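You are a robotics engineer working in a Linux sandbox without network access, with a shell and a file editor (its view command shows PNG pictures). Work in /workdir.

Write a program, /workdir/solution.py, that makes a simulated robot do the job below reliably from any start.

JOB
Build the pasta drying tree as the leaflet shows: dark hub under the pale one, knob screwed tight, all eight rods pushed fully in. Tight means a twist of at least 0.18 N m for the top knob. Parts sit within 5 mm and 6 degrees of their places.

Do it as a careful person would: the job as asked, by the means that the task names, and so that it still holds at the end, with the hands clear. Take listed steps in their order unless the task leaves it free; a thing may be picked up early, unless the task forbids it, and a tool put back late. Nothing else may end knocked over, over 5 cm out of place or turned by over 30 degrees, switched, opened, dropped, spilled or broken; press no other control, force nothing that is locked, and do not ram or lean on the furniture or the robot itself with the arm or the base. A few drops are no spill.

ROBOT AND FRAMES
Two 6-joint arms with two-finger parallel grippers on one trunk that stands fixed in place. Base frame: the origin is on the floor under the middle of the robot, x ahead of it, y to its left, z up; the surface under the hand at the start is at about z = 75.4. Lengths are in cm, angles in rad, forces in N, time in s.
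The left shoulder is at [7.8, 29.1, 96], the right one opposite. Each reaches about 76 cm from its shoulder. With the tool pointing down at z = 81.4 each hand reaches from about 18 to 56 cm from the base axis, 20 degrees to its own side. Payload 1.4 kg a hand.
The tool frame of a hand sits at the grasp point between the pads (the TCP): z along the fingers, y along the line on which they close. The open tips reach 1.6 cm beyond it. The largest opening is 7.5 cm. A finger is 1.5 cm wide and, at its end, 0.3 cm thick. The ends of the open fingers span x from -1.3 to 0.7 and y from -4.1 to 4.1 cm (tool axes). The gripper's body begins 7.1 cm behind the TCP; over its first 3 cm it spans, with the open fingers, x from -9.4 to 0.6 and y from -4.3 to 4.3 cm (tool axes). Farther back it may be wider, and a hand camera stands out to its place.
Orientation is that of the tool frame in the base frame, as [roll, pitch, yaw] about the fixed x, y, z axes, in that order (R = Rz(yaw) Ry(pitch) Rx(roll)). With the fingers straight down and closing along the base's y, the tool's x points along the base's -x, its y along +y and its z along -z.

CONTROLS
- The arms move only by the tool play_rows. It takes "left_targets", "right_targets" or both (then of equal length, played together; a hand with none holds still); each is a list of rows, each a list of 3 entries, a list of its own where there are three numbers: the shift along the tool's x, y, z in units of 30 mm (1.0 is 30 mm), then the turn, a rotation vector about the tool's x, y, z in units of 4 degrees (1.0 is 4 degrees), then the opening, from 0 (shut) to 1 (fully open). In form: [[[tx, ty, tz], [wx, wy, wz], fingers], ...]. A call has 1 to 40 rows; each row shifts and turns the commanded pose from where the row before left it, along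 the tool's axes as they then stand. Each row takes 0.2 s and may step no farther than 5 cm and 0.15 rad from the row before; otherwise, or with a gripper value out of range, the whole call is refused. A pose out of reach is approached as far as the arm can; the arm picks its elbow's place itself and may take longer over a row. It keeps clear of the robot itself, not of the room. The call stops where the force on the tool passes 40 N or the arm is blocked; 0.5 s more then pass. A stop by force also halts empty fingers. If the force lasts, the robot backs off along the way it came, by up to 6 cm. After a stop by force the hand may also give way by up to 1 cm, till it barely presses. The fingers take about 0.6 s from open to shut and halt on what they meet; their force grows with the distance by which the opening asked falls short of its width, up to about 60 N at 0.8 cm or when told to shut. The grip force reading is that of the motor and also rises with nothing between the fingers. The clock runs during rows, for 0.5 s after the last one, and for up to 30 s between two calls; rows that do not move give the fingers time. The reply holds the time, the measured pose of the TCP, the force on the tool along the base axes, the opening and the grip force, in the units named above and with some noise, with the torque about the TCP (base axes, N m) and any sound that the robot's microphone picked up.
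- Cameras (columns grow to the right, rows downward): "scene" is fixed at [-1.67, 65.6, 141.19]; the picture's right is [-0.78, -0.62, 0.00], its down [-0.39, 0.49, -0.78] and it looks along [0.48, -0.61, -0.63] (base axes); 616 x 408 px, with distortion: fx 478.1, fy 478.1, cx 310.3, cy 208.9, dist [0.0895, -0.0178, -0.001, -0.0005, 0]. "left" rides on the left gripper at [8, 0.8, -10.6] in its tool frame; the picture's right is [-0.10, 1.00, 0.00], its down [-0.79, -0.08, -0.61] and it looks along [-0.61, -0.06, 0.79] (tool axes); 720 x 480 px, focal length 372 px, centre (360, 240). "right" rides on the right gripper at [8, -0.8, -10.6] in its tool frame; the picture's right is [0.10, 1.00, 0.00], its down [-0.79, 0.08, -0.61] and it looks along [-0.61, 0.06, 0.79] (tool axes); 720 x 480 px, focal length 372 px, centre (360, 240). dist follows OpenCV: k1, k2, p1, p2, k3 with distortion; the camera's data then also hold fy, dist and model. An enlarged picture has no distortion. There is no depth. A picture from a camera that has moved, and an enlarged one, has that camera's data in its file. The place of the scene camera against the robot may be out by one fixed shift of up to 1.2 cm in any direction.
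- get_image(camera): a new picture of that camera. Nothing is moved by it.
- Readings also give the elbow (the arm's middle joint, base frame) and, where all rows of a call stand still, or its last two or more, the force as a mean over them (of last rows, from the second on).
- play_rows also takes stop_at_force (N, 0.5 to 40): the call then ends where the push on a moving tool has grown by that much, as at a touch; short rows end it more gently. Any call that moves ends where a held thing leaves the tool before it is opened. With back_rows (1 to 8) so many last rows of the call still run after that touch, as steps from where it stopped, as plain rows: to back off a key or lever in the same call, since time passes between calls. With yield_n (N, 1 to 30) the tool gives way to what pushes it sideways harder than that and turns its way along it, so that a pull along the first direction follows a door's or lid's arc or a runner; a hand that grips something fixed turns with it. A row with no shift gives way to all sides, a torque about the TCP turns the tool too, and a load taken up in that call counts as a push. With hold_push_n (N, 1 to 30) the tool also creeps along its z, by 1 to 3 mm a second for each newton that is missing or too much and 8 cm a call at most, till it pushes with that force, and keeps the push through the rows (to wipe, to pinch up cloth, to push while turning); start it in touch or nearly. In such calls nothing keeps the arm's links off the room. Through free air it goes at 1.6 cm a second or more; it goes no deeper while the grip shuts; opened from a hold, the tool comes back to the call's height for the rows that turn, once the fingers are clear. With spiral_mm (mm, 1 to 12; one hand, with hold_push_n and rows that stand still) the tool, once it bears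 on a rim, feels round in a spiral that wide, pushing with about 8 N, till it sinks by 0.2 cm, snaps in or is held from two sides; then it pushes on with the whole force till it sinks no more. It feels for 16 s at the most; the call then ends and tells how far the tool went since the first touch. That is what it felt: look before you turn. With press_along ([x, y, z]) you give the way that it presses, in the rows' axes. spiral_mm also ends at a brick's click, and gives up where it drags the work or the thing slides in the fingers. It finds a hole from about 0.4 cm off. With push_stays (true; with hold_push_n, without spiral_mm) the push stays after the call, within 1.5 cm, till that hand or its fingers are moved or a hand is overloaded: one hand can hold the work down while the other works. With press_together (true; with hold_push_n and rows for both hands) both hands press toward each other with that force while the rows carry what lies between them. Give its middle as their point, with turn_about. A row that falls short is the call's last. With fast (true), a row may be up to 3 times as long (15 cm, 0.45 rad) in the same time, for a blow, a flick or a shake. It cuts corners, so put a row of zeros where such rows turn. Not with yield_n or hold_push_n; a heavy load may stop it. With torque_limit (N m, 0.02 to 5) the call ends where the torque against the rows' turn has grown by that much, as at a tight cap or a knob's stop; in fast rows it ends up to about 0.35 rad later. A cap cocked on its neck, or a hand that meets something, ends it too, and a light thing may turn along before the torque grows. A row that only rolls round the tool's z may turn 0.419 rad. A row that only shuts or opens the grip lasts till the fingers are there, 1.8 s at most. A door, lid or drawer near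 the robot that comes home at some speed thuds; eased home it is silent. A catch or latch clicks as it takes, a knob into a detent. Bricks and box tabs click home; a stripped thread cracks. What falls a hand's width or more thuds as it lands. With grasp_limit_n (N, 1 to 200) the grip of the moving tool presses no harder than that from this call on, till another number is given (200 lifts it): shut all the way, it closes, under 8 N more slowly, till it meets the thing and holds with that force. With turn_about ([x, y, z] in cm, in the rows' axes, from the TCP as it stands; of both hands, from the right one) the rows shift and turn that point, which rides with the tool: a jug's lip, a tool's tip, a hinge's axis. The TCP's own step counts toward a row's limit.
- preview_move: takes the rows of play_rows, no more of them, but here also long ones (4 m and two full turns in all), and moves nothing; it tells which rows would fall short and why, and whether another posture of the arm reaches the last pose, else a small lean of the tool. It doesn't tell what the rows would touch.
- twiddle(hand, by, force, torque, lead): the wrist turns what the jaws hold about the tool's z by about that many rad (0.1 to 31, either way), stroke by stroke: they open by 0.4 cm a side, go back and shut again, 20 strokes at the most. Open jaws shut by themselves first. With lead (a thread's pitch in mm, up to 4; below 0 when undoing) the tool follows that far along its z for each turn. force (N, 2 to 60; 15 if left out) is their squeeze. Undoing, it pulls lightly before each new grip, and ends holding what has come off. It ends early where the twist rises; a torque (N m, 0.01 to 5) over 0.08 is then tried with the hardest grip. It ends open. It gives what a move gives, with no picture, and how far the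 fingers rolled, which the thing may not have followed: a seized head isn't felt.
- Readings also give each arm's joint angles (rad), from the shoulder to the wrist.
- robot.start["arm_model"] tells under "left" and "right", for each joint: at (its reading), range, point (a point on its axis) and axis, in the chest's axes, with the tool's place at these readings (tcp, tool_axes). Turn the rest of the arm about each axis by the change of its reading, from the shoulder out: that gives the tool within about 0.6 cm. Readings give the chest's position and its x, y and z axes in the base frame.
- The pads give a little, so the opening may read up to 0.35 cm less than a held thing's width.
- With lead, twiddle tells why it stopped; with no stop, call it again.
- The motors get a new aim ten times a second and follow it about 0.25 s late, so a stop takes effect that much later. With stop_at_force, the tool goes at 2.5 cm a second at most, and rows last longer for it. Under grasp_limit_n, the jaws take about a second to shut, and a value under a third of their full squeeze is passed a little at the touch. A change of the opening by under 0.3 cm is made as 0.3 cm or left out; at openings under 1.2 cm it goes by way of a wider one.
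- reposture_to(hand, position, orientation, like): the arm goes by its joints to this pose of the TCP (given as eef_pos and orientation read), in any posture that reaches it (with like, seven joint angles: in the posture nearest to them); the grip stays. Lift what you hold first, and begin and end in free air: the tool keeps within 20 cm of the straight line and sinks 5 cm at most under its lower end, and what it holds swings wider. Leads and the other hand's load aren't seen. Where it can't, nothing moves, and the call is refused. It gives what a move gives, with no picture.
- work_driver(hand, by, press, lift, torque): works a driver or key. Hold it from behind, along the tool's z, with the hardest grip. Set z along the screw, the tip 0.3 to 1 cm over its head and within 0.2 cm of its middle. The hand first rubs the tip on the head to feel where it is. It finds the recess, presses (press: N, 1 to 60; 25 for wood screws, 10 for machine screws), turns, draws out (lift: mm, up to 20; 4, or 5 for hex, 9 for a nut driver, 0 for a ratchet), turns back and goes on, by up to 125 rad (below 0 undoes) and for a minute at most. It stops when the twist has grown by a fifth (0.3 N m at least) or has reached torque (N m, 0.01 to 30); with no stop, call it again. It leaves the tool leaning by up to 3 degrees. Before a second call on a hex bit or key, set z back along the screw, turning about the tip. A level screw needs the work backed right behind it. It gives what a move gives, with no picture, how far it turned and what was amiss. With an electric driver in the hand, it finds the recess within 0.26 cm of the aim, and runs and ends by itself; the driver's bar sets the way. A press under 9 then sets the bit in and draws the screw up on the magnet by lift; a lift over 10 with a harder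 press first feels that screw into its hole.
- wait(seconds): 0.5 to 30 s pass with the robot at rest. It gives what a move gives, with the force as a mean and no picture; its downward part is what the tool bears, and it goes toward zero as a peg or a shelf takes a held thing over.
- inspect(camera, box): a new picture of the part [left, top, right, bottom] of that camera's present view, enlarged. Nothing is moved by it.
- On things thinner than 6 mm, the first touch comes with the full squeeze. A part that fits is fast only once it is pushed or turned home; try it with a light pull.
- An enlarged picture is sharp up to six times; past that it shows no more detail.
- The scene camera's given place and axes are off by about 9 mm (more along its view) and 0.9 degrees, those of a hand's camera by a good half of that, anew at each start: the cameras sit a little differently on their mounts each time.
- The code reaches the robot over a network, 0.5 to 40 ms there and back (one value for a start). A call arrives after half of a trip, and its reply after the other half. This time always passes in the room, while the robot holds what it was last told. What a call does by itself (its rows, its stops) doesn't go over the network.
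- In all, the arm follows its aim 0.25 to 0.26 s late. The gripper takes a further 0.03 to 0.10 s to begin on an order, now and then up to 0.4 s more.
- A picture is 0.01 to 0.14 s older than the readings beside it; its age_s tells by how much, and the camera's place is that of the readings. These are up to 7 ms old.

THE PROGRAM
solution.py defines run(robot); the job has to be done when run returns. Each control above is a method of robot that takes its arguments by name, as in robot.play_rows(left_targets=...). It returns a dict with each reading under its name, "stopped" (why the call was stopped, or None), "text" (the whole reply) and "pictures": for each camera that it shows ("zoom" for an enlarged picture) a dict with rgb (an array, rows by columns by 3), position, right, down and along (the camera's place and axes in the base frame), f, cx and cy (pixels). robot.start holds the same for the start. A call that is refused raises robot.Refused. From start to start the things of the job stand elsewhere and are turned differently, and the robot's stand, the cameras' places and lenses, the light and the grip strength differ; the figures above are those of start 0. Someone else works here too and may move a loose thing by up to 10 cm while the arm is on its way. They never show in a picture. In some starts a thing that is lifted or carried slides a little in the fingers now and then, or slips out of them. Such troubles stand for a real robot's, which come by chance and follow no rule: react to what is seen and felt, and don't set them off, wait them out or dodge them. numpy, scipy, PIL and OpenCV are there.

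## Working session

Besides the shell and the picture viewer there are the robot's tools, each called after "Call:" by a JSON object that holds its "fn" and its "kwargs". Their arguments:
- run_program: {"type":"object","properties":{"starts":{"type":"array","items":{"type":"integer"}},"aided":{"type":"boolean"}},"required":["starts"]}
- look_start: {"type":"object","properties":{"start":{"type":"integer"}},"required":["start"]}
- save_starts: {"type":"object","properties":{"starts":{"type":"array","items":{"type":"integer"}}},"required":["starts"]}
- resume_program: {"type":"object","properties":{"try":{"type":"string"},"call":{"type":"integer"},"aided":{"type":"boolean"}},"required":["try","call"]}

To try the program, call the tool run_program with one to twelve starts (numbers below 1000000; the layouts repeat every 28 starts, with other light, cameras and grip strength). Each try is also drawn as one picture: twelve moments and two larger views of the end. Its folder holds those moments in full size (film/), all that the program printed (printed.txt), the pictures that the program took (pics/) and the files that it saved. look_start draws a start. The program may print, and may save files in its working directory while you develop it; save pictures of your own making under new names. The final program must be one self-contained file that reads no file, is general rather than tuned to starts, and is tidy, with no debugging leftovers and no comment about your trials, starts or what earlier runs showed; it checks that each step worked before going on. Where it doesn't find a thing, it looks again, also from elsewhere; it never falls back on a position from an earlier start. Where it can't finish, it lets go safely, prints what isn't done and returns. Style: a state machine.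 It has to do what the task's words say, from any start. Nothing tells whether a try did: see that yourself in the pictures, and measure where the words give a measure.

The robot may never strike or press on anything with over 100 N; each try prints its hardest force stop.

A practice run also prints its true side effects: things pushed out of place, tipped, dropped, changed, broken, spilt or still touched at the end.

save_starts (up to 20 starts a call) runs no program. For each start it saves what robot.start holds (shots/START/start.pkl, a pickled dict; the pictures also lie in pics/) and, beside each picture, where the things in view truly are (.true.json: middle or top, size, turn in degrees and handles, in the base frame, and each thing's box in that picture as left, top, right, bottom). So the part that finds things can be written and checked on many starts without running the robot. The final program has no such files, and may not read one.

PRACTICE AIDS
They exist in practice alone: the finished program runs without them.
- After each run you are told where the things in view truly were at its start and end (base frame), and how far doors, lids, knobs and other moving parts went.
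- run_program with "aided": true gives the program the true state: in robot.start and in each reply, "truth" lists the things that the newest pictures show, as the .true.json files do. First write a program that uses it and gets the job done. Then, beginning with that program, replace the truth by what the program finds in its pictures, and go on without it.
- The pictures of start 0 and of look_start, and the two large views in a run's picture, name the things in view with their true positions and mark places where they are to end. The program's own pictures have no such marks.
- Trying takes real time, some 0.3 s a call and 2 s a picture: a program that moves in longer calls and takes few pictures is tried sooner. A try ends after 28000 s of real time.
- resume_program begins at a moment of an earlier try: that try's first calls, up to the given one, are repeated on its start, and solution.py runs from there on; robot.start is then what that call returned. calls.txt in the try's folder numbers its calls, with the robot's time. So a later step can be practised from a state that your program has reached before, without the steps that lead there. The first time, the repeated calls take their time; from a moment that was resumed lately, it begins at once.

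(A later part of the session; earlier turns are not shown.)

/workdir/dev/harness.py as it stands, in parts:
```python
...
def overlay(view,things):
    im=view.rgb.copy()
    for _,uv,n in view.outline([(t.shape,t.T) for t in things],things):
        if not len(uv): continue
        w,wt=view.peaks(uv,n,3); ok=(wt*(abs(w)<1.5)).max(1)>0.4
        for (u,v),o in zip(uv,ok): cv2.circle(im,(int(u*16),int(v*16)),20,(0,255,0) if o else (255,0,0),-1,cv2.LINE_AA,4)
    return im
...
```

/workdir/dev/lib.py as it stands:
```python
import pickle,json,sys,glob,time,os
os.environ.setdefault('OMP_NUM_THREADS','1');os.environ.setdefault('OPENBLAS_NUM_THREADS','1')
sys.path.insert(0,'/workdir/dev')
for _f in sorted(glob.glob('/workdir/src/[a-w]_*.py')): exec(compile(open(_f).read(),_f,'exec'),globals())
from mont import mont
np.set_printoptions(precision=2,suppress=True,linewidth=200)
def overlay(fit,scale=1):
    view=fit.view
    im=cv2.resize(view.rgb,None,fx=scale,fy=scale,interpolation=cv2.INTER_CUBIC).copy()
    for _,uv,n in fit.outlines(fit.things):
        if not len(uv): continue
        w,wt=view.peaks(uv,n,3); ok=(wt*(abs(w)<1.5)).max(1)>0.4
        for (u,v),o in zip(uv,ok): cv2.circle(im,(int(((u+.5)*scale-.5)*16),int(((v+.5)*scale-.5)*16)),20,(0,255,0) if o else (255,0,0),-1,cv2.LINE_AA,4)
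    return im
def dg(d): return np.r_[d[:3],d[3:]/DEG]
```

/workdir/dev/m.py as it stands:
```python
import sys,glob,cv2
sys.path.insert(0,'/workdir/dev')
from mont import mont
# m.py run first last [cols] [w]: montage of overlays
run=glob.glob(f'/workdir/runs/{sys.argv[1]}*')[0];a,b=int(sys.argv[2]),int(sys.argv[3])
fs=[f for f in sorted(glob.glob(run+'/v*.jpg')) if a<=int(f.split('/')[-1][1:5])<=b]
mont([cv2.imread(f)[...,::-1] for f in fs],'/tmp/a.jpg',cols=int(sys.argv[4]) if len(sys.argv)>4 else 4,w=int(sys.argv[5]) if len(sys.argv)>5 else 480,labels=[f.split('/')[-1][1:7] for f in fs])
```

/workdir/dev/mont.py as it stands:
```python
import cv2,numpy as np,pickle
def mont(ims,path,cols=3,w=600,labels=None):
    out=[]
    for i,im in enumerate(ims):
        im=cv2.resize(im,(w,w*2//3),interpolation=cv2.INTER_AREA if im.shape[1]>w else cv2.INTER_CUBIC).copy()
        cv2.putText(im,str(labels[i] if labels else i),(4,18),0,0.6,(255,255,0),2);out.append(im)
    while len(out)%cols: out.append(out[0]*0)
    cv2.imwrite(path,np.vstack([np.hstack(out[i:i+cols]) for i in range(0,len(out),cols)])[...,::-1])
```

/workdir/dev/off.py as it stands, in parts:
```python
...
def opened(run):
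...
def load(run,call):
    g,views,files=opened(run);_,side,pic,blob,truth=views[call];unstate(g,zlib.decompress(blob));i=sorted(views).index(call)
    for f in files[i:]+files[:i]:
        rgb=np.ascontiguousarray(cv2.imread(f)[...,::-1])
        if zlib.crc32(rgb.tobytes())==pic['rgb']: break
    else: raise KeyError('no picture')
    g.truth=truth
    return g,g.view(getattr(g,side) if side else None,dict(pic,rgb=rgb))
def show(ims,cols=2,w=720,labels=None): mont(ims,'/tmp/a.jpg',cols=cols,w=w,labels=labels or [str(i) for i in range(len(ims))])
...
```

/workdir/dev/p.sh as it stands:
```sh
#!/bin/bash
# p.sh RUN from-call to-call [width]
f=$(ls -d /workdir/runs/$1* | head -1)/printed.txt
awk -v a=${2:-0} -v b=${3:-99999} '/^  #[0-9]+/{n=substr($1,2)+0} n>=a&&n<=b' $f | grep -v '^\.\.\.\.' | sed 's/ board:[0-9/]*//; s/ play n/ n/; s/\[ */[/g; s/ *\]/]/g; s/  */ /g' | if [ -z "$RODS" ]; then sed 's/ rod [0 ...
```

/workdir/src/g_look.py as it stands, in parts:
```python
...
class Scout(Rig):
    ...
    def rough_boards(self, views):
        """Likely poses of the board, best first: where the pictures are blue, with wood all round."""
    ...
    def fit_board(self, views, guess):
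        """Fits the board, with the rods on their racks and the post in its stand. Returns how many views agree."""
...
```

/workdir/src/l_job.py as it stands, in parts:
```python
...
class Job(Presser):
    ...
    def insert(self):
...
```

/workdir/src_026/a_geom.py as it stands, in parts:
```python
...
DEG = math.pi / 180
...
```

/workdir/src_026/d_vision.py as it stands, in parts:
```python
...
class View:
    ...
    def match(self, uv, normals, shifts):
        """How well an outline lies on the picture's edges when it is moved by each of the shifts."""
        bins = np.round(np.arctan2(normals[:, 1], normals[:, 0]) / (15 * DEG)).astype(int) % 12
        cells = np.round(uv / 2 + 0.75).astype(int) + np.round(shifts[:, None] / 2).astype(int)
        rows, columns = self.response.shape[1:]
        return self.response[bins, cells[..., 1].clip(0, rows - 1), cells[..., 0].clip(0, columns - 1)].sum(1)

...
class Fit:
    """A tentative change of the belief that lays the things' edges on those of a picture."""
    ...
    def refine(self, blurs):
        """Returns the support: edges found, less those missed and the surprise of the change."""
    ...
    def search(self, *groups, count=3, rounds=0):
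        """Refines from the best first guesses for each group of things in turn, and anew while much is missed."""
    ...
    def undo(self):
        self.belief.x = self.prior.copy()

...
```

```bash
cd /workdir && diff -rq src src_026; dev/p.sh 026_start71 598 660 230 | cut -c1-250 | head -90; python3 dev/rods.py 026_start71 | cut -c1-200
```

```text
Files src/b_shapes.py and src_026/b_shapes.py differ
Files src/f_arm.py and src_026/f_arm.py differ
Files src/g_look.py and src_026/g_look.py differ
Files src/l_job.py and src_026/l_job.py differ
 #598 look left f372 hand[-0.06 -0.08 -0.02 0.08 -0.12 0.03] | rod 3[0.31 -0.64 -0.02 -0.73 -0.27 -0.] pale hub(NO)[-0.15 0.14 -0.06 -0.08 -0.06 -0.03]
 #599 t1124.6 R n19 p[41.16 9.13 110.64] F[-3.3 -2.2 -3.] M[-0.02 0.03 -0.05] g5.07 0 
 #600 look right f756 hand[0.04 0.04 0.02 0.08 0.23 -0.03] post:25/25 dark hub:86/90 pale hub:180/207 knob:48/67 | pale hub[0.15 0.06 0.06 0.34 0.14 -0.1] rod 3[0.13 -0.31 0.06 0.55 0.22 0.34]
 #601 look scene f1513 hand[0.01 0.01 -0. 0.01 -0. 0.] post:41/41 dark hub:63/73 pale hub:16/23 | pale hub[0.02 -0.07 0.02 0.06 -0.01 0.05] rod 3(NO)[-0.01 -0.05 0.02 -0.1 0.05 0.05]
 #602 t1133.9 R n20 p[34.01 12.58 113.11] F[2.3 5.1 4.2] M[-0.03 0.01 0.06] g5.07 0 
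 #603 look right f960 hand[0.06 -0.02 0.06 0.05 -0.06 -0.04] post:10/10 dark hub:88/95 pale hub:211/216 knob:57/70 | pale hub[-0.01 -0.02 0.08 0.12 -0.04 0.05] rod 3[-0.01 0.16 1.21 -0.01 -0.05 0.01]
 #604 t1142.3 L n17 p[48.57 20.8 104.06] F[0.2 0.1 -0.8] M[0.03 -0.03 0.02] g0.9 51 
 #605 t1145.8 L n15 p[48.76 20.65 104.07] F[-3.3 -1.5 -1.4] M[0.01 0.02 0.01] g0.9 51 
 #606 look left f372 hand[-0.09 0.06 -0. -0.07 -0.12 -0.14] base:11/11 | rod 3[-0.04 0.01 -0.07 0.06 0.03 -0.03] pale hub(NO)[-0.1 -0.01 0.04 -0.06 -0.14 -0.26]
 #607 look right f1196 hand[0.21 0.36 0.2 -0.15 0.02 -0.86] post:0/5 dark hub:64/69 pale hub:209/237 knob:68/80 | rod 3(NO)[-0.03 -0.39 -0.45 0.64 -0.13 0.53] pale hub[-0.44 -0.26 -0.01 0.54 -0.18 -0.63]
 #608 look scene f1513 hand[-0.45 0.69 -0.34 0.31 0.24 -0.41] post:40/42 dark hub:57/64 pale hub:33/46 | rod 3(NO)[-0.11 -0.3 -0.43 0.02 -0.54 0.01] pale hub[-0.44 -0.29 0. 0. -0.59 -0.06]
> approach False doubt 0.094 err[0.08 0.13 2.47 -0.3 0.21 0.04] T:rod[49.9,20.8,103.9]y44t60 pale[42.8,12.5,103.5]y-136t1 base[43.0,13.0,78.9]y-90t0
 #609 t1156.6 R n20 p[38.99 -1.59 116.43] F[3.4 3.6 4.5] M[-0.09 0.07 -0.12] g5.07 0 
 #610 look right f1209 hand[-0.51 -0.08 0.34 -0.32 0.29 -0.15] post:15/15 dark hub:106/114 pale hub:174/213 knob:48/65 | pale hub[-0.35 -0.42 0.03 0.22 -0.44 -0.14] rod 3(NO)[-0.04 -0.58 -0.34 0.46 -0.23 0.18]
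 #611 t1165.5 L n15 p[48.8 20.67 104.17] F[0.9 1.1 1.] M[-0.01 -0.02 -0.01] g0.9 51 
 #612 look left f372 hand[-0.03 -0.01 -0. -0.01 0. -0.] base:10/10 | rod 3[-0.02 -0.02 -0.02 -0.03 0.01 -0.03] pale hub(NO)[-0.04 -0. -0.01 -0.01 -0.03 -0.03]
 #613 look right f1450 hand[0.01 -0.11 0.01 -0.07 -0.02 -0.01] post:9/9 dark hub:118/124 pale hub:224/248 knob:58/74 | rod 3[0.03 0.04 -0.07 0.14 -0.02 -0.03] pale hub[-0.07 0.06 -0.03 -0.02 -0.1 -0.02]
> approach True doubt 0.039 err[-0.01 -0.1 2.44 0.3 -0. -0.22] T:rod[49.9,20.7,104.0]y44t60 pale[42.8,12.5,103.5]y-136t1 base[43.0,13.0,78.9]y-90t0
== INSERT rod 3 call 613 t1166 wall 2635
 #614 t1173.5 L n5 p[48.43 20.64 104.17] F[-1.1 -0.5 -0.2] M[0.03 -0.02 -0.01] g0.9 51 
 #615 t1175.0 L n5 p[48.38 20.53 104.24] F[2.5 1.7 0.6] M[0.04 0.01 0.01] g0.9 51 
 #616 t1176.5 L n5 p[48.23 20.4 104.23] F[1.6 0. 1.4] M[0. 0.04 0.01] g0.9 51 
 #617 t1178.1 L n5 p[48.33 20.47 104.3] F[2.8 2.5 0.8] M[-0.02 0.03 -0.04] g0.9 51 
 #618 t1179.6 L n5 p[48.23 20.39 104.27] F[2.9 2.4 0.8] M[-0.03 0.01 0.04] g0.9 51 
 #619 t1180.3 L n1 p[48.35 20.53 104.25] F[-0.9 0.7 -1.6] M[-0.04 -0.01 -0.06] g0.9 51 
> feed err[-0.09 0.14 2.01 -1.22 -1.06 0.06] T:rod[49.5,20.7,104.1]y46t60 pale[42.4,12.4,103.5]y-136t2 base[43.0,13.0,78.9]y-90t0
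 #620 t1181.1 R n1 p[39.15 -1.01 116.63] F[-0.4 -0.1 0.2] M[0.02 0.01 -0.06] g5.07 0 
 #621 t1188.6 R n32 p[38.48 7.39 106.21] F[3.4 2.3 1.1] M[0.03 -0.02 0.04] g5.07 0 
 #622 look right f372 hand[0.08 -0.03 0.03 0.04 0.06 -0.] dark hub:58/61 pale hub:73/89 knob:17/17 | knob[-0.59 -0.51 0.07 0.97 -1.09 0.12] dark hub[-0.48 -0.41 0.08 0.98 -1.08 0.1] pale hub[-0.7 0.05 0.07 -0.08 -1.46 0.1]
 #623 t1193.3 R n18 p[41.21 11.81 106.61] F[-0.7 -0.7 -0.3] M[0.02 0.03 -0.02] g5.07 0 
 #624 t1194.2 R n1 p[41.25 11.78 106.63] F[-0.5 0.1 -0.6] M[-0.06 -0.04 -0.03] g3.08 50 {'grasp_limit_n': 200} 
 #625 look right f372 hand[0.04 0.05 0.01 -0.07 0.02 0.06] dark hub:107/111 pale hub:131/140 knob:13/14 | knob[0.13 -0.18 0.04 0.16 0.09 -0.29] dark hub[0.12 -0.17 0.04 0.16 0.1 -0.29] pale hub[-0.04 -0.21 0.04 0.19 -0.05 -0.29]
 #627 t1196.3 L n5 p[48.36 20.45 104.45] F[0.3 1.1 -1.3] M[-0.06 -0.02 -0.01] g0.9 51 
 #627 t1196.3 R n5 p[41.23 11.82 106.58] F[0. 0. -0.5] M[-0.09 0.06 0.04] g3.08 51 
 #629 t1197.8 L n5 p[48.32 20.36 104.45] F[3.6 3.7 1.4] M[0.01 0.05 -0.07] g0.9 51 
 #629 t1197.8 R n5 p[41.29 11.77 106.58] F[-1.2 -1.2 -1.] M[-0.02 0.04 -0.06] g3.08 52 
 #631 t1199.4 L n5 p[48.29 20.28 104.47] F[3.1 3.5 0.9] M[-0.01 0.02 0.03] g0.9 51 
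 #631 t1199.4 R n5 p[41.3 11.74 106.56] F[-3.1 -2.9 0.4] M[-0.07 -0.01 -0.03] g3.08 51 
 #633 t1201.0 L n5 p[48.27 20.2 104.51] F[6.5 6. 0.5] M[-0.04 0.02 -0.05] g0.9 51 
 #633 t1201.0 R n5 p[41.32 11.73 106.56] F[-3.4 -4.2 0.8] M[-0.09 0.01 0.01] g3.08 50 
 #635 t1202.5 L n5 p[48.22 20.15 104.52] F[4.9 6.9 -1.1] M[-0.03 -0.11 -0.02] g0.9 51 
 #635 t1202.5 R n5 p[41.31 11.73 106.57] F[-5.1 -4.5 -0.2] M[-0.13 0.06 0.07] g3.08 51 
 #637 t1204.1 L n5 p[48.15 20.08 104.52] F[9.1 7.4 -1.1] M[-0.04 -0.09 -0.02] g0.9 51 
 #637 t1204.1 R n5 p[41.33 11.72 106.56] F[-6.5 -5.5 -0.3] M[-0.06 0.01 0.] g3.08 51 
 #639 t1205.7 L n5 p[48.06 20. 104.53] F[12.2 9.9 0.3] M[-0.06 -0.01 -0.03] g0.9 51 
 #639 t1205.7 R n5 p[41.33 11.72 106.58] F[-7.4 -6.6 -0.1] M[-0.05 0.06 0.02] g3.08 51 
 #641 t1207.4 L n5 p[47.99 19.94 104.52] F[8.6 8.9 -1.1] M[0.1 -0.08 0.28] g0.9 51 
 #641 t1207.4 R n5 p[41.33 11.73 106.56] F[-7.5 -9.1 1.1] M[-0.2 0.07 0.01] g3.08 51 
 #643 t1209.0 L n5 p[47.94 19.87 104.56] F[13.8 12.3 -0.6] M[-0.11 -0.13 -0.03] g0.9 51 
 #643 t1209.0 R n5 p[41.33 11.74 106.56] F[-10. -10.3 -0.3] M[-0.07 0.03 0.08] g3.08 51 
 #644 t1212.1 L n13 p[48.28 20.33 104.54] F[0.9 2.1 1.1] M[-0.06 0.1 -0.13] g0.9 51 
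 #644 t1212.1 R n13 p[41.25 11.76 106.57] F[-0.6 0.6 -0.1] M[-0.04 0.06 -0.08] g3.08 51 
> squeeze left 2.74 T:rod[49.5,20.6,104.4]y45t60 pale[42.5,12.4,103.5]y-135t2 base[43.0,13.0,78.9]y-90t0
 #645 t1213.4 L n4 p[49.8 21.94 104.52] F[-3.8 -1.8 -1.7] M[0.01 -0.04 0.06] g0.9 51 
!! TROUBLE INSERT the rod 3 does not go into its hole
INSERT: the rod 3 does not go into its hole
== RECOVER rod 3 call 645 t1213 wall 2793 T:post[42.7,12.7,92.0]y0t2 dark[42.5,12.5,100.7]y-90t2 rod[42.6,21.5,100.9]y90t77 rod[33.5,12.7,100.5]y-2t60 rod[50.9,21.9,104.4]y45t60 pale[42.5,12.4,103.5]y-136t2 rod[51.6,12.3,100.9]y-1
 #646 t1215.0 L wait n0 p[49.8 22. 104.51] F[-2. -1.5 -0.3] M[0.01 0.02 0.02] g0.9 51 {'seconds': 1.0} 
 #646 t1215.0 R wait n0 p[41.25 11.76 106.58] F[0.2 1. 0.] M[-0.03 -0.01 -0.08] g3.08 51 {'seconds': 1.0} 
 #647 t1215.7 L repo n0 p[49.8 21.97 104.53] F[0.6 0.3 1.] M[0. 0.02 -0.06] g0.9 51 
 #648 t1216.6 R n1 p[41.24 11.78 106.58] F[-0.1 0.5 0.3] M[-0.01 -0.02 0.01] g4.99 0 
 #649 t1217.3 R repo n0 p[41.21 11.8 106.58] F[0.3 -0.5 0.] M[0. -0.02 -0.03] g4.99 0 
 #650 t1218.9 R n5 p[38.45 8.23 106.46] F[3. 5.3 0.2] M[-0.09 0.11 -0.06] g4.99 0 
 #651 t1223.5 R n20 p[25.81 -30.94 101.18] F[-0.7 0.6 -4.1] M[0.06 -0.09 -0.06] g4.99 0 
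 #652 look left f1489 hand[0. -0.02 -0.01 0.03 -0. 0.02] | base(NO)[0.03 0. -0.02 0. 0.03 0.38]
 #653 look right f892 hand[-0.02 0.09 -0. -0.31 -0.08 -0.] base:46/56 | base[0.06 -0.14 -0.25 -0.28 0.09 -0.11]
== PRESENT rod 3 call 653 t1224 wall 2817
 #654 look left f372 hand[-0. -0.08 -0. 0.13 -0.02 0.09] | rod 3[-0.03 0.05 -0.02 0.7 0.4 -0.03]
 #655 t1225.7 L n2 p[50.62 22.43 104.08] F[-7.2 -2.9 -3.9] M[0.06 -0.09 0.09] g0.9 51 
 #656 look left f372 hand[-0. -0.03 -0.02 0.04 -0.01 0.01] | rod 3[-0.02 0.03 -0.01 -0.23 -0.13 -0.02] pale hub(NO)[0.13 0.12 -0.04 -0.22 0.3 -0.36]
 #657 t1230.8 R n19 p[41.39 9.42 110.6] F[-3.7 -4.9 -3.6] M[0.01 0.02 -0.04] g4.99 0 
 #658 look right f762 hand[-0.01 -0.03 0.12 0.02 0.05 -0.05] post:12/12 dark hub:87/92 pale hub:188/214 knob:57/70 | pale hub[-0.35 -0.08 -0.03 0.25 -0.55 -0.03] rod 3(NO)[0.05 -0.24 -0.25 -0.7 -0.37 -0.01]
 #659 look scene f1512 hand[0.01 -0.01 0.04 0. -0.01 0.08] post:39/39 dark hub:65/76 pale hub:34/47 | pale hub[0.16 -0.02 -0.06 0.11 0.14 0.19] rod 3(NO)[0.08 0.02 0.15 -0.15 0.04 0.12]
 #660 t1241.3 R n20 p[34. 12.56 113.74] F[1.7 1.7 1.4] M[-0.04 -0.01 0.02] g4.99 0 
### 026_start71
416 rod 5  a.05<2.20 0.3 0.1> f1.14<1.51> sq-0.04<0.10> seen -0.01+-0.13 <0.00>
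471 rod 1  a.08<2.50 -0.1 0.0> f0.81<1.40> sq-0.24<0.00> seen 0.14+-0.10 <0.10>
536 rod 6  a!.15<2.50 0.0 0.0> a!.14<2.39 -0.4 0.1> a.12<2.29 -0.4 0.2> f0.52<0.80> sq-0.29<0.10> seen 0.14+-0.14 <0.10>
589 rod 2  a.04<2.40 0.2 0.1> f0.92<1.41> sq-0.15<0.00> seen 0.19+-0.09 <0.10>
858 rod 3  a!.09<1.87 1.0 0.4> a.03<1.80 1.0 0.5> f2.01<1.90> sq2.74<1.75> a.05<1.80 1.0 0.3> f2.19<1.84> sq2.98<1.84> a.06<1.88 0.9 0.6> f2.29<1.76> sq3.11<1.76> a!.10<2.03 0.1 -0.2> a.06<3.02 0.0 -0
917 rod 7  a.06<2.17 -0.0 0.0> f1.17<1.54> sq0.25<-0.02> seen 0.20+-0.10 <0.05>
967 rod 4  a.04<2.46 0.0 -0.1> f0.78<1.54> sq-0.28<0.05> seen 0.04+-0.08 <0.05>
1018 rod 8  a.04<2.46 -0.1 -0.1> f0.65<1.54> sq-0.03<0.05> seen 0.09+-0.07 <0.05>
```

```bash
cd /workdir/dev && cat > /tmp/t.py <<'E'
import sys;sys.path.insert(0,'/workdir/dev')
from off import *
run='026_start95'
g,views,files=opened(run);ims=[]
for c in (sorted(views)[:3],sorted(views)[3:6]):
    V=[load(run,k)[1] for k in c];print(c,[t for t in g.truth if 'board' in t['name']])
    x,cov=g.belief.x,g.belief.cov
    for i,guess in enumerate(g.rough_boards(V)[:4]):
        g.belief.x,g.belief.cov=x.copy(),cov.copy()
        n=g.fit_board(V,guess);s=''
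        for v in V:
            f=Fit(g.belief,v,g.things);f.refine((1,));s+=f' {sum(f.found.values()):.0f}/{sum(f.sought.values())}';f.undo()
            if i==0: ims.append(overlay(v,g.things))
        print(guess[:3,3],math.atan2(guess[1,0],guess[0,0])/DEG,n,s)
show(ims,3,600)
E
python3 /tmp/t.py
```

```text
[5, 6, 7] [{'name': 'blue work board', 'centre': [37.0, -7.0, 77.5], 'size': [76.0, 32.0, 4.2], 'yaw': -90.0, 'tilt': 0, 'foot_top_z': [75.4, 79.6]}]
[37.  -8.  76.6] -3.0 2  97/217 171/180 247/269
[37.  -8.  76.6] 0.0 2  94/218 170/180 247/269
[37.  -8.  76.6] -6.0 2  99/218 168/180 247/269
[36.  -8.  76.6] 3.0 2  93/223 157/177 247/269
[17, 18, 19] [{'name': 'blue work board', 'centre': [37.0, -7.0, 77.5], 'size': [76.0, 32.0, 4.2], 'yaw': -90.0, 'tilt': 0, 'foot_top_z': [75.4, 79.6]}]
[37.  -9.  76.6] -3.0 2  223/272 15/45 150/158
[37.  -9.  76.6] 0.0 2  222/272 12/46 150/158
[ 37.  -10.   76.6] -6.0 2  220/271 16/46 150/158
[37.  -9.  76.6] 3.0 2  209/272 11/46 150/158
```

View /tmp/a.jpg

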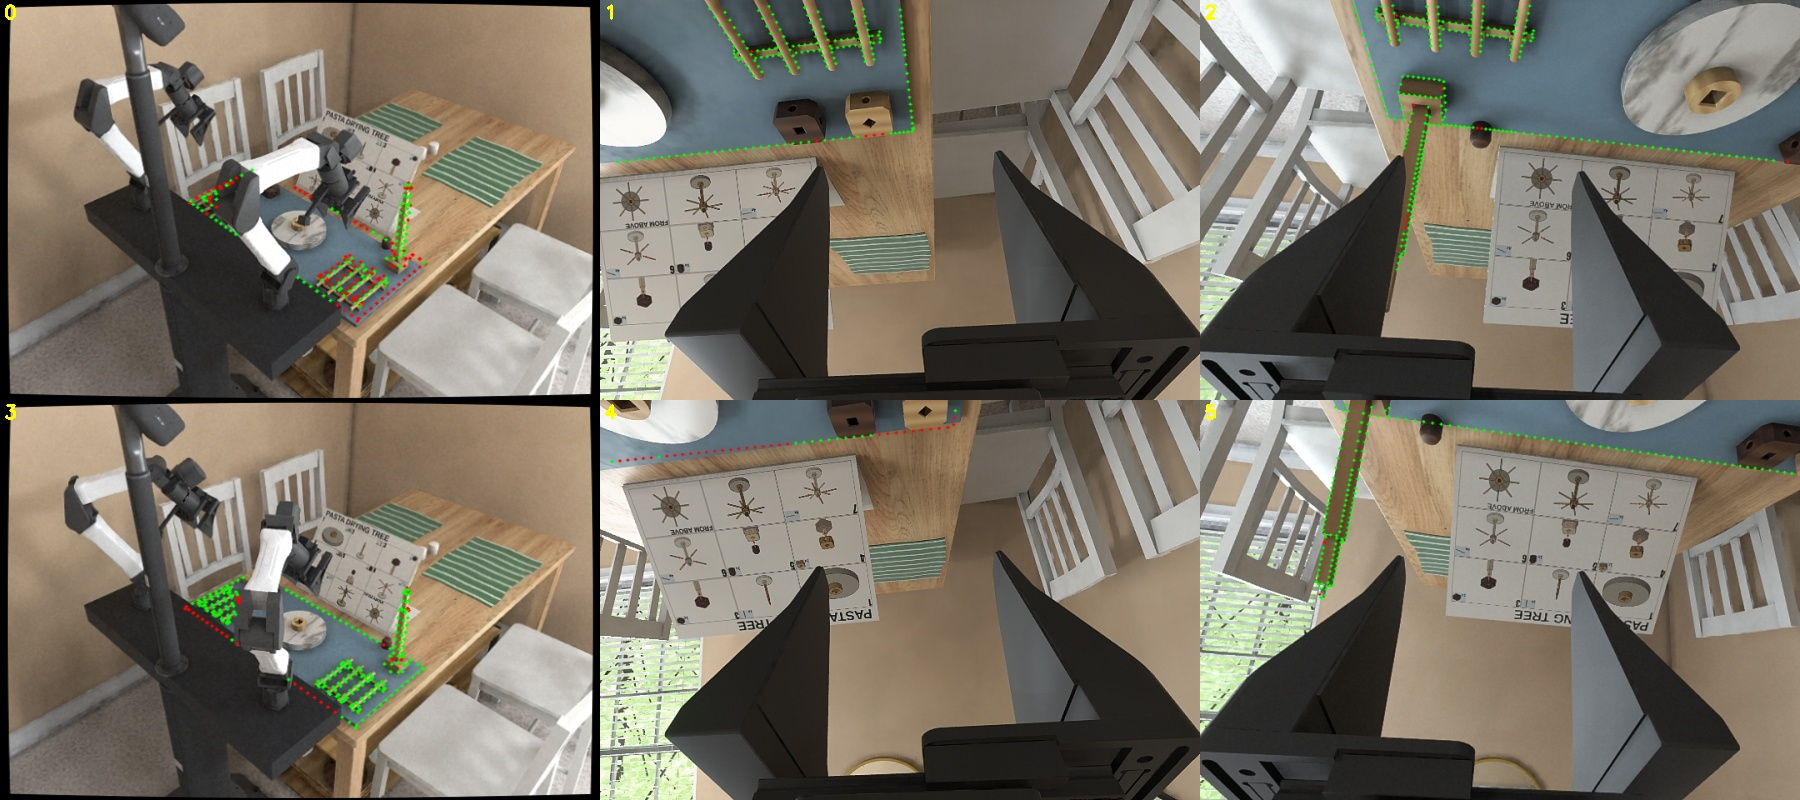

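```bash
cd /workdir && dev/p.sh 026_start71 589 598 230 | cut -c1-220; python3 dev/m.py 026_start71 594 613 4 480
```

```text
 #589 look left f516 hand[0.02 0.09 0.03 -0.12 0.06 0.13] base:39/40 post:50/52 dark hub:62/72 pale hub:74/96 knob:36/40 | dark hub[-0.06 -0.08 -0.02 -0.14 0.1 0.22] rod 2[0.1 0.06 0.25 0.3 0.73 0.13]
> seen_in_seat rod 2 True h 0.19+-0.09 T:dark[43.0,13.0,100.7]y-91t0 rod[33.9,13.3,100.7]y-2t61 base[43.0,13.0,78.9]y-90t0
the rod 2 is in its place
== LOCATE rod 3 call 589 t1092 wall 2480
== GRASP rod 3 call 589 t1092 wall 2480
 #590 t1101.6 L n1 p[32.28 14.83 108.59] F[-0.5 0.1 -0.5] M[-0.03 0.05 0.03] g2.89 0 
 #591 t1107.6 L n25 p[35.17 42.93 83.14] F[0.8 -0.4 0.8] M[-0.02 0.06 -0.02] g2.89 0 
 #592 look left f372 hand[-0.11 -0.09 -0.08 0.12 -0.24 -0.33] base:19/24 | rod 3[0.07 0.08 -0.22 0.36 0.24 0.13]
 #593 t1112.1 L n18 p[34.92 42.98 78.54] F[3.2 0.8 -2.8] M[0. -0.02 0.01] g2.89 0 
 #594 t1113.0 L n1 p[34.9 42.86 78.52] F[0.2 -0.5 -0.4] M[-0.05 -0.05 0.04] g0.9 51 {'grasp_limit_n': 200} 
> take rod 3 left z[-0. -0.01 -1.]
 #595 t1114.2 L n3 p[34.84 42.87 80.49] F[-0.3 -0.3 -1.8] M[-0.01 -0.06 0.02] g0.9 51 
== PRESENT rod 3 call 595 t1114 wall 2509
 #596 look left f372 hand[-0.03 -0.02 0.02 0.08 -0.07 -0.01] base:7/12 | rod 3[-0.16 0.03 0. 0.09 -0.15 0.]
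 #597 t1119.5 L n19 p[51.74 22.9 103.33] F[0.7 0.6 0.1] M[0.06 0. 0.02] g0.9 51 
 #598 look left f372 hand[-0.06 -0.08 -0.02 0.08 -0.12 0.03] | rod 3[0.31 -0.64 -0.02 -0.73 -0.27 -0.] pale hub(NO)[-0.15 0.14 -0.06 -0.08 -0.06 -0.03]
```

View /tmp/a.jpg

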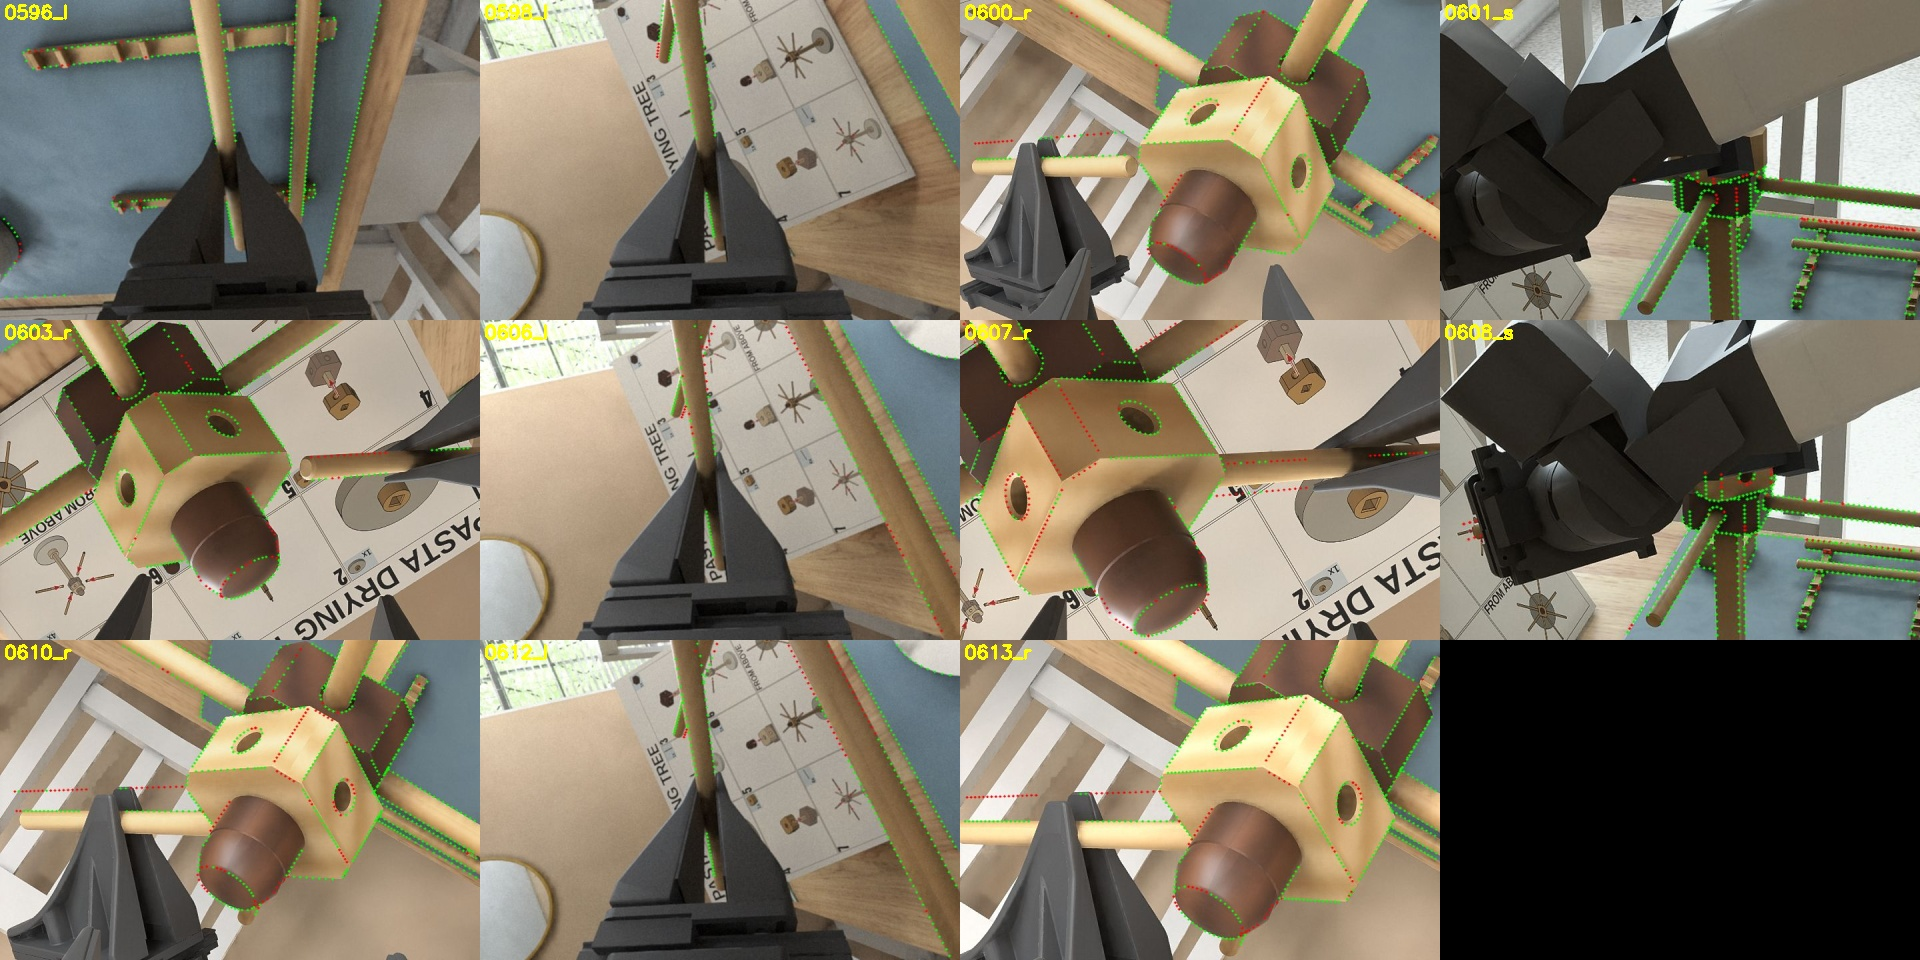

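```bash
cd /workdir && cat > /tmp/t.py <<'E'
import glob,re,numpy as np
S={'own':[],'helper':[],'scene':[],'seat':[]}
for f in sorted(glob.glob('/workdir/runs/026*/printed.txt')):
    st=None;hand=None;n=0
    for l in open(f):
        m=re.match(r'== (\w+) (rod \d)?',l)
        if m: st,rod=m[1],m[2]
        m=re.match(r'> take rod \d (\w+)',l)
        if m: hand=m[1]
        m=re.match(r'  #(\d+) look (\w+) f(\d+)',l)
        if m and st in('PRESENT','INSERT') and rod and rod in l.split('|')[1]:
            k=re.search(rod+r':(\d+)/(\d+)',l)
            if k and int(k[2])>=10:
                key='seat' if st=='INSERT' else 'scene' if m[2]=='scene' else 'own' if m[2]==hand else 'helper'
                s=int(k[1])/int(k[2]);S[key].append(s)
                if key=='helper' and s<.72: print(f.split('/')[-2][9:],m[1],k[0],'NO' if rod+'(NO)' in l else '',end=' | ')
print()
for k,v in S.items(): print(k,len(v),np.histogram(v,[0,.4,.5,.55,.6,.65,.7,.75,.8,.9,1.01])[0])
E
python3 /tmp/t.py; cat src/c_belief.py | sed -n 1,200p
```

```text
100 654 rod 3:8/38 NO | 100 867 rod 8:23/40  | 57 375 rod 5:26/50 NO | 57 378 rod 5:30/59 NO | 57 381 rod 5:34/66 NO | 57 506 rod 6:23/36  | 59 497 rod 6:24/40  | 59 717 rod 8:23/40  | 59 721 rod 8:35/50  | 62 750 rod 8:27/39  | 69 764 rod 8:27/42  | 69 769 rod 8:44/62  | 71 600 rod 3:30/47  | 71 607 rod 3:14/45 NO | 71 610 rod 3:32/60 NO | 71 613 rod 3:36/65  | 71 658 rod 3:27/51 NO | 71 661 rod 3:10/39 NO | 71 664 rod 3:33/56  | 71 668 rod 3:41/76 NO | 71 722 rod 3:23/45 NO | 71 725 rod 3:27/51 NO | 71 728 rod 3:11/65 NO | 71 731 rod 3:39/89 NO | 71 805 rod 3:10/44 NO | 76 454 rod 6:22/39  | 76 459 rod 6:32/49  | 76 744 rod 8:38/57  | 76 747 rod 8:51/74  | 77 835 rod 8:35/53  | 78 480 rod 6:27/39  | 78 489 rod 6:43/97 NO | 78 492 rod 6:44/74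  | 78 496 rod 6:28/92 NO | 78 499 rod 6:25/47 NO | 78 502 rod 6:31/63 NO | 78 840 rod 8:26/41  | 95 474 rod 6:24/40  | 95 480 rod 6:30/46  | 95 748 rod 8:25/35  | 
own 313 [  0   0   0   1   0   2   3   1  22 284]
helper 245 [  6   3   9   6   6   7   6   3  23 176]
scene 24 [ 0  0  1  2  0  2  0  0  4 15]
seat 99 [ 3  0  0  0  0  0  0  3 19 74]
# ---------------------------------------------------------------- what is believed about where things are


class Belief:
    """One Gaussian over the errors of both arms' readings and of every thing's pose."""

    def __init__(self):
        self.x, self.cov, self.rng = np.zeros(0), np.zeros((0, 0)), np.random.default_rng(1)

    def enrol(self, sigmas):
        slot = slice(len(self.x), len(self.x) + len(sigmas))
        self.x = np.r_[self.x, np.zeros(len(sigmas))]
        self.cov = block_diag(self.cov, np.diag(np.square(sigmas)))
        return slot

    def fade(self, slot, keep, sigmas):
        """Keeps that share of what is known about the slot and adds fresh doubt."""
        self.x[slot] *= keep
        self.cov[slot] *= keep
        self.cov[:, slot] *= keep
        self.cov[slot, slot] += np.diag(np.square(sigmas))

    def variance(self, slope):
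        return slope @ self.cov @ slope

    def learn(self, slope, miss, sigma):
        """Takes in one measurement, which is `miss` more than was believed."""
        gain = self.cov @ slope / (self.variance(slope) + sigma ** 2)
        self.x, self.cov = self.x + gain * miss, self.cov - np.outer(gain, self.cov @ slope)


class Frame:
    """An uncertain pose that rides on its parent frame."""

    def __init__(self, belief, name, shape=None):
        self.belief, self.name, self.shape = belief, name, shape
        self.slot = belief.enrol(np.zeros(6))
        self.parent = self.anchor = None

    def put(self, parent, local, cm, degrees):
        self.parent, self.anchor = parent, local
        self.belief.fade(self.slot, 0.0, spread(cm, degrees))

    def loosen(self, cm, degrees, pivot=None):
        """Allows for a move of about that size: along the frame's own axes, or the parent's about a pivot there."""
        C = np.eye(6) if pivot is None else carry(shift(*pivot * -1) @ self.local)
        self.belief.cov[self.slot, self.slot] += C * spread(cm, degrees) ** 2 @ C.T

    @property
    def known(self):
        return self.anchor is not None and (self.parent is None or self.parent.known)

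    @property
    def local(self):
        return nudge(self.anchor, self.belief.x[self.slot])

    @property
    def T(self):
        return self.local if self.parent is None else self.parent.T @ self.local

    def slope(self):
        """The frame's nudge for a change of each of the belief's numbers."""
        J = np.zeros((6, len(self.belief.x))) if self.parent is None else carry(self.local) @ self.parent.slope()
        J[:, self.slot] += np.eye(6)
        return J


class Part(Frame):
    """A part, and its place (seat) on another part (host), which it enters by `depth` against its own z axis."""

    def __init__(self, belief, name, kind):
        super().__init__(belief, name, kind.shape)
        self.kind, self.fitted, self.last = kind, False, None
        self.host, self.seat, self.depth = None, None, 0.0

    def assign(self, host, seat, depth):
        self.host, self.seat, self.depth = host, seat, depth

    def lose(self):
        """Forgets where the part is, but not where it was last."""
        self.last = self.T if self.known else self.last
        self.anchor, self.fitted = None, False

    @property
    def begun(self):
        return self.known and self.parent is self.host

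    @property
    def home(self):
        return self.host.T @ self.seat

    @property
    def height(self):
        """How far the part is out of its seat."""
        return offset(self.home, self.T)[2]

    @property
    def place(self):
        """The part's middle in its parent's frame."""
        return apply(self.local, self.kind.middle)

    @property
    def tip(self):
        return apply(self.T, self.kind.tip)

    def doubt(self):
        """How unsure the tip's place against the host is, as a step in the sideways direction that is known least."""
        J = carry(shift(*self.kind.tip)) @ (self.slope() - carry(inv(self.host.T) @ self.T) @ self.host.slope())
        values, vectors = np.linalg.eigh(J[:2] @ self.belief.cov @ J[:2].T)
        return self.T[:3, :2] @ vectors[:, 1] * math.sqrt(abs(values[1]))

    def doubt_of_height(self):
        return math.sqrt(abs(self.belief.cov[self.slot, self.slot][2, 2]))

    def hand_over(self, parent, cm, degrees):
        """Lets the part ride on another frame from where it is now."""
        self.put(parent, inv(parent.T) @ self.T, cm, degrees * self.kind.turns)

    def rename_axes(self, spin):
        """Turns the frame by one of the part's symmetries."""
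        C, self.anchor = carry(spin), self.local @ spin
        self.belief.x[self.slot] = 0
        self.belief.cov[self.slot] = C @ self.belief.cov[self.slot]
        self.belief.cov[:, self.slot] = self.belief.cov[:, self.slot] @ C.T


class Hand:
    """The true pose of a hand: the joints' readings, corrected for their errors as the cameras show them."""

    MIDDLE = np.array([0.0, 0.6, 1.5, 0.6, 1.57, 0.0])
    DRIFT = np.array([0.2, 0.25, 0.3, 0.35, 0.35, 0.35]) * DEG
    PLAY = 0.2 * DEG
    known = True
    KILOGRAMS = np.array([[1.0], [0.8], [0.4], [0.7]]) * (np.arange(6) < np.array([[2], [3], [5], [6]]))

    def __init__(self, belief, side, q):
        self.belief, self.side, self.q = belief, side, q
        self.gap, self.slack = OPENING, np.zeros(6)
        zeros, gains = np.array([1.5, 2.5, 3, 3, 3, 4]) * DEG, np.full(6, 0.006)
        sag, play = np.array([0, 0.08, 0.12, 0.4, 0.4, 0.4]) * DEG, np.array([0.15, 0.05, 0.05, 0.05, 0.1, 0.1]) * DEG
        self.joints = belief.enrol(np.r_[zeros, gains, sag, play, self.DRIFT])
        self.ends = belief.enrol(np.r_[spread(0.4, 0.3), spread(0.15, 0.4)])
        self.foot = shift(6.0, -30.0 * SIDE[side], 96.0)

    def turn_to(self, q):
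        travel = q - self.q
        self.q, self.slack = q, np.clip(self.slack - travel / self.PLAY, -1, 1)
        keep = math.exp(-norm(travel) / 3 - (norm(travel) / 0.8) ** 2 - 0.001)
        self.belief.fade(slice(self.joints.stop - 6, self.joints.stop), keep, self.DRIFT * math.sqrt(1 - keep ** 2))

    def loosen(self, cm, degrees):
        """Allows for a passing error of the hand's pose of about that size."""
        J, slot = jacobian(self.side, self.q), slice(self.joints.stop - 6, self.joints.stop)
        back = np.linalg.solve(J.T @ (J / spread(cm, degrees)[:, None] ** 2) + np.eye(6) / (2 * DEG) ** 2, np.eye(6))
        self.belief.cov[slot, slot] += back

    def error_terms(self, q):
        """For each joint: its zero, its gain, the weight that it bears, its play and its drift."""
        T, points, axes = chain(self.side, q)
        arms = np.array([points[2], points[3], points[4], apply(T, (-4.4, 0, -9))])[:, None] - points
        load = 0.098 * (self.KILOGRAMS * (arms[..., 0] * axes[:, 1] - arms[..., 1] * axes[:, 0])).sum(0)
        return np.array([np.ones(6), q - self.MIDDLE, load, self.slack, np.ones(6)])

    def true_angles(self, q):
        return q + (self.error_terms(q) * self.belief.x[self.joints].reshape(5, 6)).sum(0)

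    def end_errors(self):
        """How the arm's foot and its tool are off."""
        ends = self.belief.x[self.ends]
        return nudge(self.foot, ends[:6]) @ inv(self.foot), nudge(np.eye(4), ends[6:])

    def at(self, q):
        foot, tool = self.end_errors()
        return foot @ fk(self.side, self.true_angles(q)) @ tool

    def posture(self, T, room=0.0):
        """The readings at which the hand truly is at T, if it gets there with that much leeway."""
        foot, tool = self.end_errors()
        q = wanted = ik(self.side, inv(foot) @ T @ inv(tool))
        if wanted is None or leeway(wanted) < room - 0.15:
            return None
        for _ in range(2):
            q = q + wanted - self.true_angles(q)
        return q if leeway(q) >= room else None

    @property
    def T(self):
        return self.at(self.q)

    @property
    def shape(self):
        return hand_shape(round(self.gap, 1))

    def slope(self):
        J = np.zeros((6, len(self.belief.x)))
        true = self.true_angles(self.q)
        J[:, self.joints] = np.tile(jacobian(self.side, true), 5) * self.error_terms(self.q).ravel()
        J[:, self.ends] = np.hstack([carry(inv(self.foot) @ fk(self.side, true)), np.eye(6)])
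        return J
```

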